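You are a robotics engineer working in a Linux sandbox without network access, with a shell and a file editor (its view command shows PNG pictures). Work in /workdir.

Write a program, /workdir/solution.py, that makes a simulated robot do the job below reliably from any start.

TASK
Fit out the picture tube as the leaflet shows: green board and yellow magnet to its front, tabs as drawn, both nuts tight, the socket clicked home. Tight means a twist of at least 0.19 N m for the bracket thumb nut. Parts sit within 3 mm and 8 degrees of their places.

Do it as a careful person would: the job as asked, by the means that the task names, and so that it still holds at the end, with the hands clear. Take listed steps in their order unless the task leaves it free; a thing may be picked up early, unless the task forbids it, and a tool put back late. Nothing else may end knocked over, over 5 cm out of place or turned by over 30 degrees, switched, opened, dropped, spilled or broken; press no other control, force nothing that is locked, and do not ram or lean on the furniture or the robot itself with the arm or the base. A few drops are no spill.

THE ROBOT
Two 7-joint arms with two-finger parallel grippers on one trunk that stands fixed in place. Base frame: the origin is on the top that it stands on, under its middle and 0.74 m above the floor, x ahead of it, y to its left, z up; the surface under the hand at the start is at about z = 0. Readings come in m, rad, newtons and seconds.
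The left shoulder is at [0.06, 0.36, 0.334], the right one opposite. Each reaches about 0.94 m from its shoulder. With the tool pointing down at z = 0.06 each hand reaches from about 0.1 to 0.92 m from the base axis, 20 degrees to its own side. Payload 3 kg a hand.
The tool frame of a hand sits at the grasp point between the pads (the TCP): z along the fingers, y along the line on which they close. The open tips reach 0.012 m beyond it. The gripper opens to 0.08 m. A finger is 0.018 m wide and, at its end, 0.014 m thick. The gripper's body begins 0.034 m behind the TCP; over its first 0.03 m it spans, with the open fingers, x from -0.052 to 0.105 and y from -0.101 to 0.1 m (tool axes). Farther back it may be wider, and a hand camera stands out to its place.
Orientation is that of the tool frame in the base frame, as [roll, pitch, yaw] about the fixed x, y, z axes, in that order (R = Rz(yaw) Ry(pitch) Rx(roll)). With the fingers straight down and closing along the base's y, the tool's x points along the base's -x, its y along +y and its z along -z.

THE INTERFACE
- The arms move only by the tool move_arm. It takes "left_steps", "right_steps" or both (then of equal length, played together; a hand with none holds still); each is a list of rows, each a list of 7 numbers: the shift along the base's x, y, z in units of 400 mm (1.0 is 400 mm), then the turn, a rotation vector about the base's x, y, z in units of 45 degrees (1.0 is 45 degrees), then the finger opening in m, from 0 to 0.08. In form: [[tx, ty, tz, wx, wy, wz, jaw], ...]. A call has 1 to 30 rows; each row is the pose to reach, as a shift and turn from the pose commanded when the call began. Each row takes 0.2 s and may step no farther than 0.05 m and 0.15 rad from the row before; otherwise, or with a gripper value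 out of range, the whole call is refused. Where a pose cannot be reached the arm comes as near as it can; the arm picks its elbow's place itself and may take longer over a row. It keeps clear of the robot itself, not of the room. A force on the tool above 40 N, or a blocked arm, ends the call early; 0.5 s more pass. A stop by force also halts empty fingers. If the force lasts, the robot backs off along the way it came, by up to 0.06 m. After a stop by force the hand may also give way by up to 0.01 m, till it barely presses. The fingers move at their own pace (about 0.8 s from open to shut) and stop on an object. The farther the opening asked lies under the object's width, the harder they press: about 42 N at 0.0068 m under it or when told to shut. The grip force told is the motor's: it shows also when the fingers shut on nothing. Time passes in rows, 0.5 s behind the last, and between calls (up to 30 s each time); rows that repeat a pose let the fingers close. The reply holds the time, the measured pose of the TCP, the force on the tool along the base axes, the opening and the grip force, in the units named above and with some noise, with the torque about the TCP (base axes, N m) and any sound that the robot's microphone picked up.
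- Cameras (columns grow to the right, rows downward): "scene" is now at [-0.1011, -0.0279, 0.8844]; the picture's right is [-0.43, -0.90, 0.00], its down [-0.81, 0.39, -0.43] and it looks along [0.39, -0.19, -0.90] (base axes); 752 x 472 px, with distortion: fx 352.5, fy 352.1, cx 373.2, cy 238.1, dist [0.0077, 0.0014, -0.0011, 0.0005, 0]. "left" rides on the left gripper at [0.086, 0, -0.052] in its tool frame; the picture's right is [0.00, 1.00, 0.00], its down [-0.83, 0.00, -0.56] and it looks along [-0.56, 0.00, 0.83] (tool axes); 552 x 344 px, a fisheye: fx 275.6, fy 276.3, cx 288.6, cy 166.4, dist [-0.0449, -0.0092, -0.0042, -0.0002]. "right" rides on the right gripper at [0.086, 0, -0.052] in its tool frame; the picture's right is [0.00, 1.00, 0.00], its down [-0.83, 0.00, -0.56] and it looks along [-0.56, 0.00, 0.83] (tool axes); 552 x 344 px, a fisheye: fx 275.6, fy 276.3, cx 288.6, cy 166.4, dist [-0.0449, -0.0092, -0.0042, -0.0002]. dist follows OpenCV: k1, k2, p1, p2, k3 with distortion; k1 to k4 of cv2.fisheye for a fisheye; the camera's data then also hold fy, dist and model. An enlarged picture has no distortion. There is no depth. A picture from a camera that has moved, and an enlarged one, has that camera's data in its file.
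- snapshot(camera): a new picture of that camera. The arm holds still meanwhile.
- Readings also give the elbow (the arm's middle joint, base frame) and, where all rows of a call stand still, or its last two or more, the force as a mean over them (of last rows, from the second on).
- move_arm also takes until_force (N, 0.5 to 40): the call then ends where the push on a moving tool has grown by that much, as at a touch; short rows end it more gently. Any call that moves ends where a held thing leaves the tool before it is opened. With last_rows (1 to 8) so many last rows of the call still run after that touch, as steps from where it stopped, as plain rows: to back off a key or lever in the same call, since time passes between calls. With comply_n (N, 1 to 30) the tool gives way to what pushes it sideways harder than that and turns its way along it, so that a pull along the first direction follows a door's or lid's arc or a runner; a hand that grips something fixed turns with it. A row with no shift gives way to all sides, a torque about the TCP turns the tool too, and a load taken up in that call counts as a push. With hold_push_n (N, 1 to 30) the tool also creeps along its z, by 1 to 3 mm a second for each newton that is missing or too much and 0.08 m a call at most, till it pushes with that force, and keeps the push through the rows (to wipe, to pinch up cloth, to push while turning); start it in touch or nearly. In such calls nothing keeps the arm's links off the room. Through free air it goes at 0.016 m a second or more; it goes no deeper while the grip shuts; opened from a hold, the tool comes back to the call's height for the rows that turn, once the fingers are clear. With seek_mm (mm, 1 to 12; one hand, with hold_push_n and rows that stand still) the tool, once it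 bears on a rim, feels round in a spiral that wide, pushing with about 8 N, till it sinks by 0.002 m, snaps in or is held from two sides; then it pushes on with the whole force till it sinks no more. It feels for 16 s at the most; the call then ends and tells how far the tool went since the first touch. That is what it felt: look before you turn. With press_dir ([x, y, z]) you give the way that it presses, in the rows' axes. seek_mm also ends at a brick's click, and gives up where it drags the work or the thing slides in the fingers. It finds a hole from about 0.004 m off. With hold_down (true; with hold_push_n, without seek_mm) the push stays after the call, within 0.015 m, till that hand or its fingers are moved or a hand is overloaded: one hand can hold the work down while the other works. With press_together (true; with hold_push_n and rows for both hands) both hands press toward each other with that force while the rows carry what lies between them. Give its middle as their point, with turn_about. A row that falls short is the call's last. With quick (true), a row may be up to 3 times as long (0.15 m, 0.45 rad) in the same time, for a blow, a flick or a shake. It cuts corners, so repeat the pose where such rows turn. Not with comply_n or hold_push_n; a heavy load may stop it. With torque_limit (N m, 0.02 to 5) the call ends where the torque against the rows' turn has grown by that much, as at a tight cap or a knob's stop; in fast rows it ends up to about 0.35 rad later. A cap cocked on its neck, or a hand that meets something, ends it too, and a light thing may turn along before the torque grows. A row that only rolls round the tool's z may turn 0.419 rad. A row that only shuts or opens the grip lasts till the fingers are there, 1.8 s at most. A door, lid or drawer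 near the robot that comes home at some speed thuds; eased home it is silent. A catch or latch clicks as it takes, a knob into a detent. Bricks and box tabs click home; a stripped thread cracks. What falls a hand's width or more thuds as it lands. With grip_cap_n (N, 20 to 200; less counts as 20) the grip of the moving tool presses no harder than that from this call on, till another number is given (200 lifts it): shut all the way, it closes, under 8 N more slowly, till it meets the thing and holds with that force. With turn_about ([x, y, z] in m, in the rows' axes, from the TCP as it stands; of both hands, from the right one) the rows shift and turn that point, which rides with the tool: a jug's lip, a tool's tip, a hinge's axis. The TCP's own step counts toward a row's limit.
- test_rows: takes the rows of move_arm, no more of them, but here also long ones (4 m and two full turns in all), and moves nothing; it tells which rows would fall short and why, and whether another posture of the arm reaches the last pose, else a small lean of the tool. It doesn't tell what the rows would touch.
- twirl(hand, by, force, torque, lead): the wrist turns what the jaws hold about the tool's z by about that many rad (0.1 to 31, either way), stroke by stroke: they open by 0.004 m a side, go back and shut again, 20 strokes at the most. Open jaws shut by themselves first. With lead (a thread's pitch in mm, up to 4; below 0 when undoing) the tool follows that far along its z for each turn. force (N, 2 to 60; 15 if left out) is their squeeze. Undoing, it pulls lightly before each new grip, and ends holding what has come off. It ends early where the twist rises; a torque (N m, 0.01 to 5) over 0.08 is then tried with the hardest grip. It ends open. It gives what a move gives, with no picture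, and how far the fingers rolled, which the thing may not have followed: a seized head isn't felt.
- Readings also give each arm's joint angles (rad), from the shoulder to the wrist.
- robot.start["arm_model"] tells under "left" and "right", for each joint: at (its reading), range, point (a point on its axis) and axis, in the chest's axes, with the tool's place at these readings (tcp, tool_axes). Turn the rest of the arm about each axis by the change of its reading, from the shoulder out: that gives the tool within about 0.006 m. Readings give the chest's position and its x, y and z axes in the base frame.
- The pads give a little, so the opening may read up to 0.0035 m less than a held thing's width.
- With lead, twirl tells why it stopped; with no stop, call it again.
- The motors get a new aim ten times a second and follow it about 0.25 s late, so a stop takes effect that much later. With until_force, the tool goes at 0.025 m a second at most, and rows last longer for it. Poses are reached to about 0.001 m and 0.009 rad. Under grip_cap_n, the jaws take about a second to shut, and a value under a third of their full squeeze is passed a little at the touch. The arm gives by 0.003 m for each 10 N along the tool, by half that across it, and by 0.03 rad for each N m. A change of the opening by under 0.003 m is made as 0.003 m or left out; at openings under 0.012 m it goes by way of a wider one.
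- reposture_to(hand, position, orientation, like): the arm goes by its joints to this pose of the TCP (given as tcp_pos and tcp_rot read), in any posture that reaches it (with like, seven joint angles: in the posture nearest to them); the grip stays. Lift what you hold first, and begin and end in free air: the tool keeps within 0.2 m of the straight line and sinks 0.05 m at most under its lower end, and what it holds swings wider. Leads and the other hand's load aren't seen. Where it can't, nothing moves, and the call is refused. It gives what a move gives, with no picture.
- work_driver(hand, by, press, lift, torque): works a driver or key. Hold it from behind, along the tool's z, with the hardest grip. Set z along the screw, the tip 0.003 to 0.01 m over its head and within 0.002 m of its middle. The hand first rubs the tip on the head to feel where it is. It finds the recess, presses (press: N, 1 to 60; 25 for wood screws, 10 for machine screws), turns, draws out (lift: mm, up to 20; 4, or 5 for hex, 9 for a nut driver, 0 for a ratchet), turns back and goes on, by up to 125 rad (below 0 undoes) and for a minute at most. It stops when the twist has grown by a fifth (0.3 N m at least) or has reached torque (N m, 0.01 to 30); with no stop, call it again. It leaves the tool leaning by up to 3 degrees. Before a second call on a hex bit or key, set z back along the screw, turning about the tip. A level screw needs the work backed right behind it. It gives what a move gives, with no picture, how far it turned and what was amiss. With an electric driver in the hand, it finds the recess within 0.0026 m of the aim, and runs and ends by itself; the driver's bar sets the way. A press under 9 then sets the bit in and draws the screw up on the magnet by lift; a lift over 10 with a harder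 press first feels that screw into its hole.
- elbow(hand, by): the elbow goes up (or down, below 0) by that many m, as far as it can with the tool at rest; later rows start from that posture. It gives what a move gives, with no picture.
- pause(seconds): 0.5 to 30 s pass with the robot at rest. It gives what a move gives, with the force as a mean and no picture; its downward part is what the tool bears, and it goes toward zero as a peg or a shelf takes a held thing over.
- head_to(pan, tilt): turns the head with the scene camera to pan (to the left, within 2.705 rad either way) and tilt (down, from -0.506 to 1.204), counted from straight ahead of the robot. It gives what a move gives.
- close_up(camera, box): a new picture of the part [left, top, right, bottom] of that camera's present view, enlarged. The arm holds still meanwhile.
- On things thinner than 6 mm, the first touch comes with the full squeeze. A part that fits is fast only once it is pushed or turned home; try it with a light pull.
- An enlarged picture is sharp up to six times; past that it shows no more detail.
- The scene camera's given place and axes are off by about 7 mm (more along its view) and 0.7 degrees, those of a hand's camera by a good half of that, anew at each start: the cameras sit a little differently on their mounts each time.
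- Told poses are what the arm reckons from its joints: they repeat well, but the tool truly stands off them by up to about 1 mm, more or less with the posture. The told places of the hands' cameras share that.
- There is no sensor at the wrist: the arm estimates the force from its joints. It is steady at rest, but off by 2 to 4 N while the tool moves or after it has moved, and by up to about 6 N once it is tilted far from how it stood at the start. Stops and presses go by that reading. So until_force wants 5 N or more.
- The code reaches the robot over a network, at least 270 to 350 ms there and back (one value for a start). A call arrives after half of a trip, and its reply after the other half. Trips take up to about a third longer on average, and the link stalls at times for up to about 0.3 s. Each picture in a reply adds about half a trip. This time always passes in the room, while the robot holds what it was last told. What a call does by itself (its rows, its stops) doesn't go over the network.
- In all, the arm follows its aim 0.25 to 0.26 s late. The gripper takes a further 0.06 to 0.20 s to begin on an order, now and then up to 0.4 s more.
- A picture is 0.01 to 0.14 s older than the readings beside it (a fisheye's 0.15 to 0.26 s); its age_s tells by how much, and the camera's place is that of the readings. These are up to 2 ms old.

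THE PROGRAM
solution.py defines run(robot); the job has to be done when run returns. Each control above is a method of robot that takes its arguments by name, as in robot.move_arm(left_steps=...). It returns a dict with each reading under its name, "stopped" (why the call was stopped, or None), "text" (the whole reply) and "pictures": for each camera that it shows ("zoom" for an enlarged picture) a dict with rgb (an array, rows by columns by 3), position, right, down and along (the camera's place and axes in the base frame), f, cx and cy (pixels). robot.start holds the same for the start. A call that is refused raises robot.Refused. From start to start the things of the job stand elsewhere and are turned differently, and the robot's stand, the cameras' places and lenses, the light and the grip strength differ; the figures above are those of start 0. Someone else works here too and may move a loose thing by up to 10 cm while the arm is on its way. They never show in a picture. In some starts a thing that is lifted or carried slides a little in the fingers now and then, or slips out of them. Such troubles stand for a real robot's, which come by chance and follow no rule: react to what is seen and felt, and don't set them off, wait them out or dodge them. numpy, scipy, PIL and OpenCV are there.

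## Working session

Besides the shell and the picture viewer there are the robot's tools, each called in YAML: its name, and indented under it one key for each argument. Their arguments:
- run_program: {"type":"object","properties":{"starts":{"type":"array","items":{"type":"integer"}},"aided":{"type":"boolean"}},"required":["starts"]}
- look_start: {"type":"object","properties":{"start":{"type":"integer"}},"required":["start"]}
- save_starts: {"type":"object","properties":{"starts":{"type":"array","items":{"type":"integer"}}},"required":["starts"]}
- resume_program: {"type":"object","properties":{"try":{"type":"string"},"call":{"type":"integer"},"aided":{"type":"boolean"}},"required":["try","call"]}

Start 0 reads:
time_s: 0.0
left_tcp_pos: [0.548, -0.0774, 0.312]
left_tcp_rot: [-3.141, 0.0, -3.14]
left_contact_force: [0.0, 0.0, 0.0]
left_ft_torque: [0.0, 0.0, 0.0]
left_width: 0.0801
left_gripper_force: 0.0
left_joint angles: [0.642, 0.344, 0.101, 1.658, -0.037, 1.141, 0.754]
left_elbow: [0.202, 0.2432, 0.6039]
right_tcp_pos: [0.2892, -0.4381, 0.3371]
right_tcp_rot: [3.14, 0.0, 3.139]
right_contact_force: [0.0, 0.0, 0.0]
right_ft_torque: [0.0, 0.0, 0.0]
right_width: 0.0801
right_gripper_force: 0.0
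right_joint angles: [0.145, -1.155, -0.394, 2.873, -0.363, 1.405, 0.042]
right_elbow: [-0.191, -0.429, 0.5311]
chest position: [-0.0001, 0.0001, 0.334]
chest axes: [[1.0, 0.0, 0.0], [0.0, 1.0, 0.0], [0.0, 0.0, 1.0]]
head pan, tilt: [-0.443, 1.122]
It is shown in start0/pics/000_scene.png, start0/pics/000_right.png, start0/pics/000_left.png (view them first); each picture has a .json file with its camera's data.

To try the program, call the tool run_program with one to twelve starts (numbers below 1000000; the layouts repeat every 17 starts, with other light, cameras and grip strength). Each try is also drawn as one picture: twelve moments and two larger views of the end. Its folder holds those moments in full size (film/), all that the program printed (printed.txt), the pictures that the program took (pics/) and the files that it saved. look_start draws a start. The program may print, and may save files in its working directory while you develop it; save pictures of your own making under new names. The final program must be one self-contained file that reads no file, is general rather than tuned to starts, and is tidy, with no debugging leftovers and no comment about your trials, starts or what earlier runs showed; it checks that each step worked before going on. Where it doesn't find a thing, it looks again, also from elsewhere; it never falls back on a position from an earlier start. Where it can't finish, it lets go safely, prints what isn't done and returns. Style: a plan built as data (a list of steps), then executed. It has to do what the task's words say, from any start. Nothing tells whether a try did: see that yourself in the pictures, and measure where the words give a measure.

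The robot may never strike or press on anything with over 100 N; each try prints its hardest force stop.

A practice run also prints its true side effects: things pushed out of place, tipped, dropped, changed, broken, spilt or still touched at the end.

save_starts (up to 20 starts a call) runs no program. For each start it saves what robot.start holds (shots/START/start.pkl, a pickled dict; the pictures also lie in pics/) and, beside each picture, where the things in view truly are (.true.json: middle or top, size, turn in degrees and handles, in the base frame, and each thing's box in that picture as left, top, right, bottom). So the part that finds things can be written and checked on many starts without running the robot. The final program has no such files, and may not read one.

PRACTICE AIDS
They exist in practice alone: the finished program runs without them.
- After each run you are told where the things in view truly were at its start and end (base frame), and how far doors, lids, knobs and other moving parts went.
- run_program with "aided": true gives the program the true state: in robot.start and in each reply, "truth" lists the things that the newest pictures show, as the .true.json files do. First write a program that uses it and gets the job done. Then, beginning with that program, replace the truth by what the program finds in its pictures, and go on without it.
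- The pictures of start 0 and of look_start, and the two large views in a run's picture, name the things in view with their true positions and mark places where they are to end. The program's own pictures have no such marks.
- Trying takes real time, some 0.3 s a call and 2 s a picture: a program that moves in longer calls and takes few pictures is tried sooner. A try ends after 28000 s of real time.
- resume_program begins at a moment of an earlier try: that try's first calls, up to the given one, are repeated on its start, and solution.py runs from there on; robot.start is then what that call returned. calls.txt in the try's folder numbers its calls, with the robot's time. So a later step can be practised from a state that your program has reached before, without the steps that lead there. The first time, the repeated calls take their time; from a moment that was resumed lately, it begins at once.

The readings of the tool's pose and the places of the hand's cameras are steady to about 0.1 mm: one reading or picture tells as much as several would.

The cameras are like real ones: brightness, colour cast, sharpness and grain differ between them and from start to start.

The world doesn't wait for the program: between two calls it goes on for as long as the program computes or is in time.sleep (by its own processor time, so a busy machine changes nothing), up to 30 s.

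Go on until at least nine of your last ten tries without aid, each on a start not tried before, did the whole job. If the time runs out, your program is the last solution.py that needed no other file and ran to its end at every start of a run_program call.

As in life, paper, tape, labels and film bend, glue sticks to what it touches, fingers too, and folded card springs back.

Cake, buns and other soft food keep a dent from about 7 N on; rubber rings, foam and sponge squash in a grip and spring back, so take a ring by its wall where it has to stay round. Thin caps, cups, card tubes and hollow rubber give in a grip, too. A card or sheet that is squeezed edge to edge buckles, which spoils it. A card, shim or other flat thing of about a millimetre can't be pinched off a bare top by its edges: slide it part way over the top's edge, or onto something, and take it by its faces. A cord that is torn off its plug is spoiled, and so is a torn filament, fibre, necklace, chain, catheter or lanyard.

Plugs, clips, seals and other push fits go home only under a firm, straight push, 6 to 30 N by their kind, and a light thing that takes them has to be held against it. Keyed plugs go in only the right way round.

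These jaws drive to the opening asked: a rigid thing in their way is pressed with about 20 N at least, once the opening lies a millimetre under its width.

```bash
cd /workdir; ls -laR . | head -50; for f in start0/pics/*.json; do echo $f; cat $f; echo; done; nproc; free -g; python3 -V
```

```text
.:
total 16
drwxr-xr-x  4 agent agent 4096 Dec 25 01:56 .
drwxr-xr-x 22 root  root  4096 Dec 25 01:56 ..
drwxr-xr-x  2 agent agent 4096 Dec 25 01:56 pics
drwxr-xr-x  3 agent agent 4096 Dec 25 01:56 start0

./pics:
total 8
drwxr-xr-x 2 agent agent 4096 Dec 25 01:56 .
drwxr-xr-x 4 agent agent 4096 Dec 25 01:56 ..

./start0:
total 12
drwxr-xr-x 3 agent agent 4096 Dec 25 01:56 .
drwxr-xr-x 4 agent agent 4096 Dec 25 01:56 ..
drwxr-xr-x 2 agent agent 4096 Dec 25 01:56 pics

./start0/pics:
total 1024
drwxr-xr-x 2 agent agent   4096 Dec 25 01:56 .
drwxr-xr-x 3 agent agent   4096 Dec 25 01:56 ..
-rw-r--r-- 1 agent agent    274 Jan  1  1970 000_left.json
-rw-r--r-- 1 agent agent 249305 Jan  1  1970 000_left.png
-rw-r--r-- 1 agent agent    275 Jan  1  1970 000_right.json
-rw-r--r-- 1 agent agent 276969 Jan  1  1970 000_right.png
-rw-r--r-- 1 agent agent    279 Jan  1  1970 000_scene.json
-rw-r--r-- 1 agent agent 497083 Jan  1  1970 000_scene.png
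start0/pics/000_left.json
{"position": [0.4614, -0.0769, 0.364], "right": [-0.0016, 1.0, 0.0008], "down": [0.8276, 0.0008, 0.5613], "along": [0.5613, 0.0016, -0.8276], "f": 275.6, "cx": 288.6, "cy": 166.4, "fy": 276.3, "dist": [-0.0449, -0.0092, -0.0042, -0.0002], "model": "fisheye", "age_s": 0.181}
start0/pics/000_right.json
{"position": [0.2025, -0.4389, 0.3892], "right": [0.0013, 1.0, 0.0026], "down": [0.8275, -0.0026, 0.5615], "along": [0.5615, 0.0014, -0.8275], "f": 275.6, "cx": 288.6, "cy": 166.4, "fy": 276.3, "dist": [-0.0449, -0.0092, -0.0042, -0.0002], "model": "fisheye", "age_s": 0.184}
start0/pics/000_scene.json
{"position": [-0.1011, -0.0279, 0.8844], "right": [-0.4282, -0.9037, 0.0], "down": [-0.8143, 0.3858, -0.4337], "along": [0.3919, -0.1857, -0.9011], "f": 352.5, "cx": 373.2, "cy": 238.1, "fy": 352.1, "dist": [0.0077, 0.0014, -0.0011, 0.0005, 0], "model": "radial", "age_s": 0.046}
2
               total        used        free      shared  buff/cache   available
Mem:               3           0           3           0           0           3
Swap:              0           0           0
Python 3.13.15
```

View /workdir/start0/pics/000_scene.png

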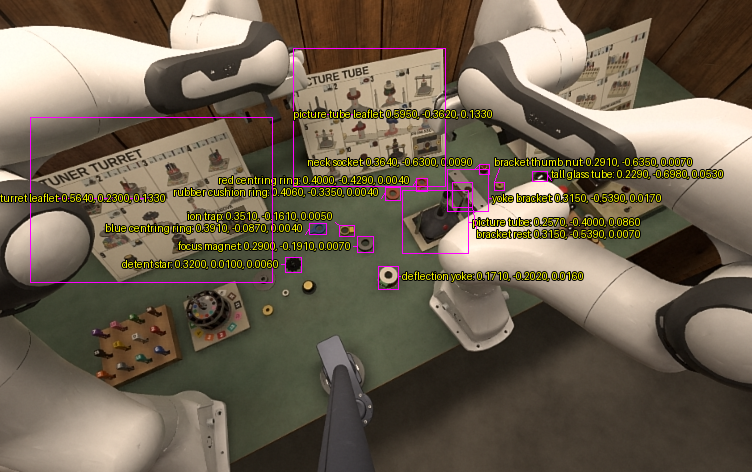

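View /workdir/start0/pics/000_right.png

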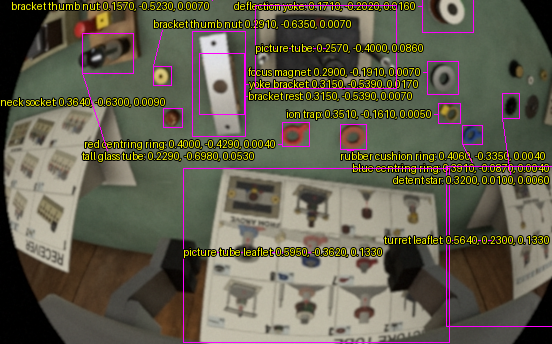

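View /workdir/start0/pics/000_left.png

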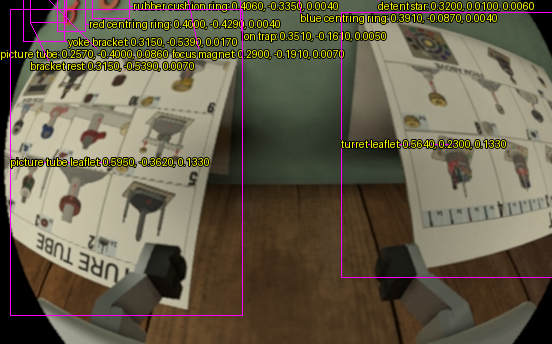

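save_starts:
  starts: [0,1,2,3,4,5,6,7,8,9,10,11,12,13,14,15,16]

```text
shots/0: start.pkl, pics/000_scene.true.json, pics/000_right.true.json, pics/000_left.true.json
shots/1: start.pkl, pics/000_scene.true.json, pics/000_right.true.json, pics/000_left.true.json
shots/2: start.pkl, pics/000_scene.true.json, pics/000_right.true.json, pics/000_left.true.json
shots/3: start.pkl, pics/000_scene.true.json, pics/000_right.true.json, pics/000_left.true.json
shots/4: start.pkl, pics/000_scene.true.json, pics/000_right.true.json, pics/000_left.true.json
shots/5: start.pkl, pics/000_scene.true.json, pics/000_right.true.json, pics/000_left.true.json
shots/6: start.pkl, pics/000_scene.true.json, pics/000_right.true.json, pics/000_left.true.json
shots/7: start.pkl, pics/000_scene.true.json, pics/000_right.true.json, pics/000_left.true.json
shots/8: start.pkl, pics/000_scene.true.json, pics/000_right.true.json, pics/000_left.true.json
shots/9: start.pkl, pics/000_scene.true.json, pics/000_right.true.json, pics/000_left.true.json
shots/10: start.pkl, pics/000_scene.true.json, pics/000_right.true.json, pics/000_left.true.json
shots/11: start.pkl, pics/000_scene.true.json, pics/000_right.true.json, pics/000_left.true.json
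shots/12: start.pkl, pics/000_scene.true.json, pics/000_right.true.json, pics/000_left.true.json
shots/13: start.pkl, pics/000_scene.true.json, pics/000_right.true.json, pics/000_left.true.json
shots/14: start.pkl, pics/000_scene.true.json, pics/000_right.true.json, pics/000_left.true.json
shots/15: start.pkl, pics/000_scene.true.json, pics/000_right.true.json, pics/000_left.true.json
shots/16: start.pkl, pics/000_scene.true.json, pics/000_right.true.json, pics/000_left.true.json
```

```bash
cd /workdir; ls shots/0 shots/0/pics; cat shots/0/pics/000_scene.true.json; echo; cat shots/0/pics/000_right.true.json; python3 -c "
import pickle
s=pickle.load(open('shots/0/start.pkl','rb'))
for k,v in s.items():
    if k=='pictures':
        for c,p in v.items(): print(c,{a:(b.shape if hasattr(b,'shape') and a=='rgb' else b) for a,b in p.items()})
    else: print(k,':',v)
"; pip list 2>/dev/null
```

```text
shots/0:
pics
start.pkl

shots/0/pics:
000_left.json
000_left.png
000_left.true.json
000_right.json
000_right.png
000_right.true.json
000_scene.json
000_scene.png
000_scene.true.json
{"time_s": 0.0, "things": [{"name": "rubber cushion ring", "centre": [0.406, -0.335, 0.004], "size": [0.042, 0.042, 0.008], "yaw": 113.0, "tilt": 0, "foot_top_z": [0.0, 0.008], "box": [385, 187, 400, 200]}, {"name": "deflection yoke", "centre": [0.171, -0.202, 0.016], "size": [0.054, 0.055, 0.032], "yaw": -148.0, "tilt": 0, "foot_top_z": [0.0, 0.032], "box": [378, 266, 398, 289]}, {"name": "yoke bracket", "centre": [0.315, -0.539, 0.017], "size": [0.156, 0.038, 0.005], "yaw": 4.0, "tilt": 0, "foot_top_z": [0.014, 0.019], "box": [447, 169, 488, 211]}, {"name": "red centring ring", "centre": [0.4, -0.429, 0.004], "size": [0.034, 0.048, 0.008], "yaw": -141.0, "tilt": 0, "foot_top_z": [0.0, 0.008], "box":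 [416, 178, 427, 191]}, {"name": "blue centring ring", "centre": [0.391, -0.087, 0.004], "size": [0.034, 0.048, 0.008], "yaw": -178.0, "tilt": 0, "foot_top_z": [0.0, 0.008], "box": [309, 223, 326, 234]}, {"name": "focus magnet", "centre": [0.29, -0.191, 0.007], "size": [0.045, 0.045, 0.014], "yaw": -97.0, "tilt": 0, "foot_top_z": [0.0, 0.014], "box": [357, 236, 373, 252]}, {"name": "ion trap", "centre": [0.351, -0.161, 0.005], "size": [0.029, 0.04, 0.01], "yaw": -19.0, "tilt": 0, "foot_top_z": [0.0, 0.01], "box": [339, 225, 354, 236]}, {"name": "bracket thumb nut", "centre": [0.157, -0.523, 0.007], "size": [0.026, 0.026, 0.014], "yaw": -157.0, "tilt": 0, "foot_top_z": [0.0, 0.014]}, {"name": "bracket thumb nut", "centre": [0.291, -0.635, 0.007], "size": [0.026, 0.026, 0.014], "yaw": -96.0, "tilt": 0, "foot_top_z": [0.0, 0.014], "box": [494, 182, 504, 190]}, {"name": "neck socket", "centre": [0.364, -0.63, 0.009], "size": [0.026, 0.026, 0.018], "yaw": -165.0, "tilt": 0, "foot_top_z": [0.0, 0.018], "box": [479, 164, 489, 174]}, {"name": "picture tube", "centre": [0.257, -0.4, 0.086], "size": [0.16, 0.116, 0.172], "yaw": -90.0, "tilt": 0, "foot_top_z": [0.0, 0.172], "box": [402, 190, 468, 253]}, {"name": "bracket rest", "centre": [0.315, -0.539, 0.007], "size": [0.044, 0.09, 0.014], "yaw": -86.0, "tilt": 0, "foot_top_z": [0.0, 0.014], "box": [452, 182, 472, 207]}, {"name": "picture tube leaflet", "centre": [0.595, -0.362, 0.133], "size": [0.42, 0.193, 0.265], "yaw": -99.0, "tilt": 0, "foot_top_z": [0.0, 0.265], "box": [293, 48, 445, 186]}, {"name": "turret leaflet", "centre": [0.564, 0.23, 0.133], "size": [0.42, 0.193, 0.265], "yaw": -90.0, "tilt": 0, "foot_top_z": [0.0, 0.265], "box": [30, 117, 272, 282]}, {"name": "tall glass tube", "centre": [0.229, -0.698, 0.053], "size":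 [0.034, 0.034, 0.1], "yaw": -90.0, "tilt": 0, "foot_top_z": [0.003, 0.103], "box": [532, 171, 547, 181]}, {"name": "detent star", "centre": [0.32, 0.01, 0.006], "size": [0.043, 0.043, 0.012], "yaw": -90.0, "tilt": 0, "foot_top_z": [0.0, 0.012], "box": [285, 257, 301, 272]}]}
{"time_s": 0.0, "things": [{"name": "rubber cushion ring", "centre": [0.406, -0.335, 0.004], "size": [0.042, 0.042, 0.008], "yaw": 113.0, "tilt": 0, "foot_top_z": [0.0, 0.008], "box": [340, 124, 366, 149]}, {"name": "deflection yoke", "centre": [0.171, -0.202, 0.016], "size": [0.054, 0.055, 0.032], "yaw": -148.0, "tilt": 0, "foot_top_z": [0.0, 0.032], "box": [422, -15, 473, 32]}, {"name": "yoke bracket", "centre": [0.315, -0.539, 0.017], "size": [0.156, 0.038, 0.005], "yaw": 4.0, "tilt": 0, "foot_top_z": [0.014, 0.019], "box": [192, 31, 245, 136]}, {"name": "red centring ring", "centre": [0.4, -0.429, 0.004], "size": [0.034, 0.048, 0.008], "yaw": -141.0, "tilt": 0, "foot_top_z": [0.0, 0.008], "box": [282, 122, 309, 146]}, {"name": "blue centring ring", "centre": [0.391, -0.087, 0.004], "size": [0.034, 0.048, 0.008], "yaw": -178.0, "tilt": 0, "foot_top_z": [0.0, 0.008], "box": [462, 125, 482, 144]}, {"name": "focus magnet", "centre": [0.29, -0.191, 0.007], "size": [0.045, 0.045, 0.014], "yaw": -97.0, "tilt": 0, "foot_top_z": [0.0, 0.014], "box": [427, 61, 458, 94]}, {"name": "ion trap", "centre": [0.351, -0.161, 0.005], "size": [0.029, 0.04, 0.01], "yaw": -19.0, "tilt": 0, "foot_top_z": [0.0, 0.01], "box": [438, 103, 460, 123]}, {"name": "bracket thumb nut", "centre": [0.157, -0.523, 0.007], "size": [0.026, 0.026, 0.014], "yaw": -157.0, "tilt": 0, "foot_top_z": [0.0, 0.014], "box": [216, -30, 239, -10]}, {"name": "bracket thumb nut", "centre": [0.291, -0.635, 0.007], "size": [0.026, 0.026, 0.014], "yaw":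 -96.0, "tilt": 0, "foot_top_z": [0.0, 0.014], "box": [153, 66, 171, 85]}, {"name": "neck socket", "centre": [0.364, -0.63, 0.009], "size": [0.026, 0.026, 0.018], "yaw": -165.0, "tilt": 0, "foot_top_z": [0.0, 0.018], "box": [163, 108, 182, 127]}, {"name": "picture tube", "centre": [0.257, -0.4, 0.086], "size": [0.16, 0.116, 0.172], "yaw": -90.0, "tilt": 0, "foot_top_z": [0.0, 0.172], "box": [255, 5, 396, 88]}, {"name": "bracket rest", "centre": [0.315, -0.539, 0.007], "size": [0.044, 0.09, 0.014], "yaw": -86.0, "tilt": 0, "foot_top_z": [0.0, 0.014], "box": [199, 53, 244, 114]}, {"name": "picture tube leaflet", "centre": [0.595, -0.362, 0.133], "size": [0.42, 0.193, 0.265], "yaw": -99.0, "tilt": 0, "foot_top_z": [0.0, 0.265], "box": [183, 168, 449, 342]}, {"name": "turret leaflet", "centre": [0.564, 0.23, 0.133], "size": [0.42, 0.193, 0.265], "yaw": -90.0, "tilt": 0, "foot_top_z": [0.0, 0.265], "box": [446, 166, 575, 326]}, {"name": "tall glass tube", "centre": [0.229, -0.698, 0.053], "size": [0.034, 0.034, 0.1], "yaw": -90.0, "tilt": 0, "foot_top_z": [0.003, 0.103], "box": [82, 33, 133, 73]}, {"name": "detent star", "centre": [0.32, 0.01, 0.006], "size": [0.043, 0.043, 0.012], "yaw": -90.0, "tilt": 0, "foot_top_z": [0.0, 0.012], "box": [502, 93, 519, 118]}]}stopped : None
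text : time_s: 0.0
left_tcp_pos: [0.548, -0.0774, 0.312]
left_tcp_rot: [-3.141, 0.0, -3.14]
left_contact_force: [0.0, 0.0, 0.0]
left_ft_torque: [0.0, 0.0, 0.0]
left_width: 0.0801
left_gripper_force: 0.0
left_joint angles: [0.642, 0.344, 0.101, 1.658, -0.037, 1.141, 0.754]
left_elbow: [0.202, 0.2432, 0.6039]
right_tcp_pos: [0.2892, -0.4381, 0.3371]
right_tcp_rot: [3.14, 0.0, 3.139]
right_contact_force: [0.0, 0.0, 0.0]
right_ft_torque: [0.0, 0.0, 0.0]
right_width: 0.0801
right_gripper_force: 0.0
right_joint angles: [0.145, -1.155, -0.394, 2.873, -0.363, 1.405, 0.042]
right_elbow: [-0.191, -0.429, 0.5311]
chest position: [-0.0001, 0.0001, 0.334]
chest axes: [[1.0, 0.0, 0.0], [0.0, 1.0, 0.0], [0.0, 0.0, 1.0]]
head pan, tilt: [-0.443, 1.122]
time_s : 0.0
left_tcp_pos : [0.548, -0.0774, 0.312]
left_tcp_rot : [-3.141, 0.0, -3.14]
left_contact_force : [0.0, 0.0, 0.0]
left_ft_torque : [0.0, 0.0, 0.0]
left_width : 0.0801
left_gripper_force : 0.0
left_joint angles : [0.642, 0.344, 0.101, 1.658, -0.037, 1.141, 0.754]
left_elbow : [0.202, 0.2432, 0.6039]
right_tcp_pos : [0.2892, -0.4381, 0.3371]
right_tcp_rot : [3.14, 0.0, 3.139]
right_contact_force : [0.0, 0.0, 0.0]
right_ft_torque : [0.0, 0.0, 0.0]
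right_width : 0.0801
right_gripper_force : 0.0
right_joint angles : [0.145, -1.155, -0.394, 2.873, -0.363, 1.405, 0.042]
right_elbow : [-0.191, -0.429, 0.5311]
chest position : [-0.0001, 0.0001, 0.334]
chest axes : [[1.0, 0.0, 0.0], [0.0, 1.0, 0.0], [0.0, 0.0, 1.0]]
head pan, tilt : [-0.443, 1.122]
scene {'position': array([-0.1011, -0.0279,  0.8844]), 'right': array([-0.4282, -0.9037,  0.    ]), 'down': array([-0.8143,  0.3858, -0.4337]), 'along': array([ 0.3919, -0.1857, -0.9011]), 'f': 352.5, 'cx': 373.2, 'cy': 238.1, 'fy': 352.1, 'dist': array([ 0.0077,  0.0014, -0.0011,  0.0005,  0.    ]), 'model': 'radial', 'age_s': 0.046, 'rgb': (472, 752, 3)}
right {'position': array([ 0.2025, -0.4389,  0.3892]), 'right': array([0.0013, 1.    , 0.0026]), 'down': array([ 0.8275, -0.0026,  0.5615]), 'along': array([ 0.5615,  0.0014, -0.8275]), 'f': 275.6, 'cx': 288.6, 'cy': 166.4, 'fy': 276.3, 'dist': array([-0.0449, -0.0092, -0.0042, -0.0002]), 'model': 'fisheye', 'age_s': 0.184, 'rgb': (344, 552, 3)}
left {'position': array([ 0.4614, -0.0769,  0.364 ]), 'right': array([-1.6e-03,  1.0e+00,  8.0e-04]), 'down': array([8.276e-01, 8.000e-04, 5.613e-01]), 'along': array([ 0.5613,  0.0016, -0.8276]), 'f': 275.6, 'cx': 288.6, 'cy': 166.4, 'fy': 276.3, 'dist': array([-0.0449, -0.0092, -0.0042, -0.0002]), 'model': 'fisheye', 'age_s': 0.181, 'rgb': (344, 552, 3)}
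arm_model : {'left': {'at': [0.64315, 0.34348, 0.10071, 1.65841, -0.037, 1.14162, 0.75451], 'range': [[-2.86234, 2.86234], [-1.72788, 1.72788], [-2.86234, 2.86234], [0.10472, 3.03687], [-2.86234, 2.86234], [-0.57596, 3.12414], [-3.64774, 2.07694]], 'point': [[0.06, 0.36, 0.0], [0.06, 0.36, 0.0], [0.1452, 0.2962, 0.2976], [0.202, 0.2432, 0.2699], [0.4838, -0.0169, 0.1851], [0.4838, -0.0169, 0.1851], [0.548, -0.0771, 0.0781]], 'axis': [[0.0, 0.0, -1.0], [0.5997, 0.8003, 0.0], [-0.2695, 0.202, -0.9416], [0.6724, 0.7394, -0.0339], [-0.6632, 0.6221, 0.4162], [0.6841, 0.7294, -0.0003], [0.0002, 0.0002, 1.0]], 'slides': [False, False, False, False, False, False, False], 'tcp': [0.548, -0.0772, -0.0219], 'tool_axes': [[-1.0, -0.0012, 0.0002], [-0.0012, 1.0, -0.0002], [-0.0002, -0.0002, -1.0]]}, 'right': {'at': [0.14486, -1.15506, -0.39427, 2.87229, -0.3625, 1.40534, 0.04206], 'range': [[-2.86234, 2.86234], [-1.72788, 1.72788], [-2.86234, 2.86234], [0.10472, 3.03687], [-2.86234, 2.86234], [-0.57596, 3.12414], [-3.64774, 2.07694]], 'point': [[0.06, -0.36, 0.0], [0.06, -0.36, 0.0], [-0.226, -0.4017, 0.1277], [-0.191, -0.4286, 0.1973], [0.2013, -0.4419, 0.2102], [0.2013, -0.4419, 0.2102], [0.2892, -0.4382, 0.1032]], 'axis': [[0.0, 0.0, 1.0], [-0.1444, 0.9895, 0.0], [-0.9052, -0.1321, 0.4039], [0.0202, 0.936, 0.3513], [0.9855, 0.0405, -0.1645], [-0.0408, 0.9992, 0.0016], [0.0002, 0.0016, -1.0]], 'slides': [False, False, False, False, False, False, False], 'tcp': [0.2893, -0.438, 0.0032], 'tool_axes': [[-1.0, 0.0013, -0.0002], [0.0013, 1.0, 0.0016], [0.0002, 0.0016, -1.0]]}}
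```

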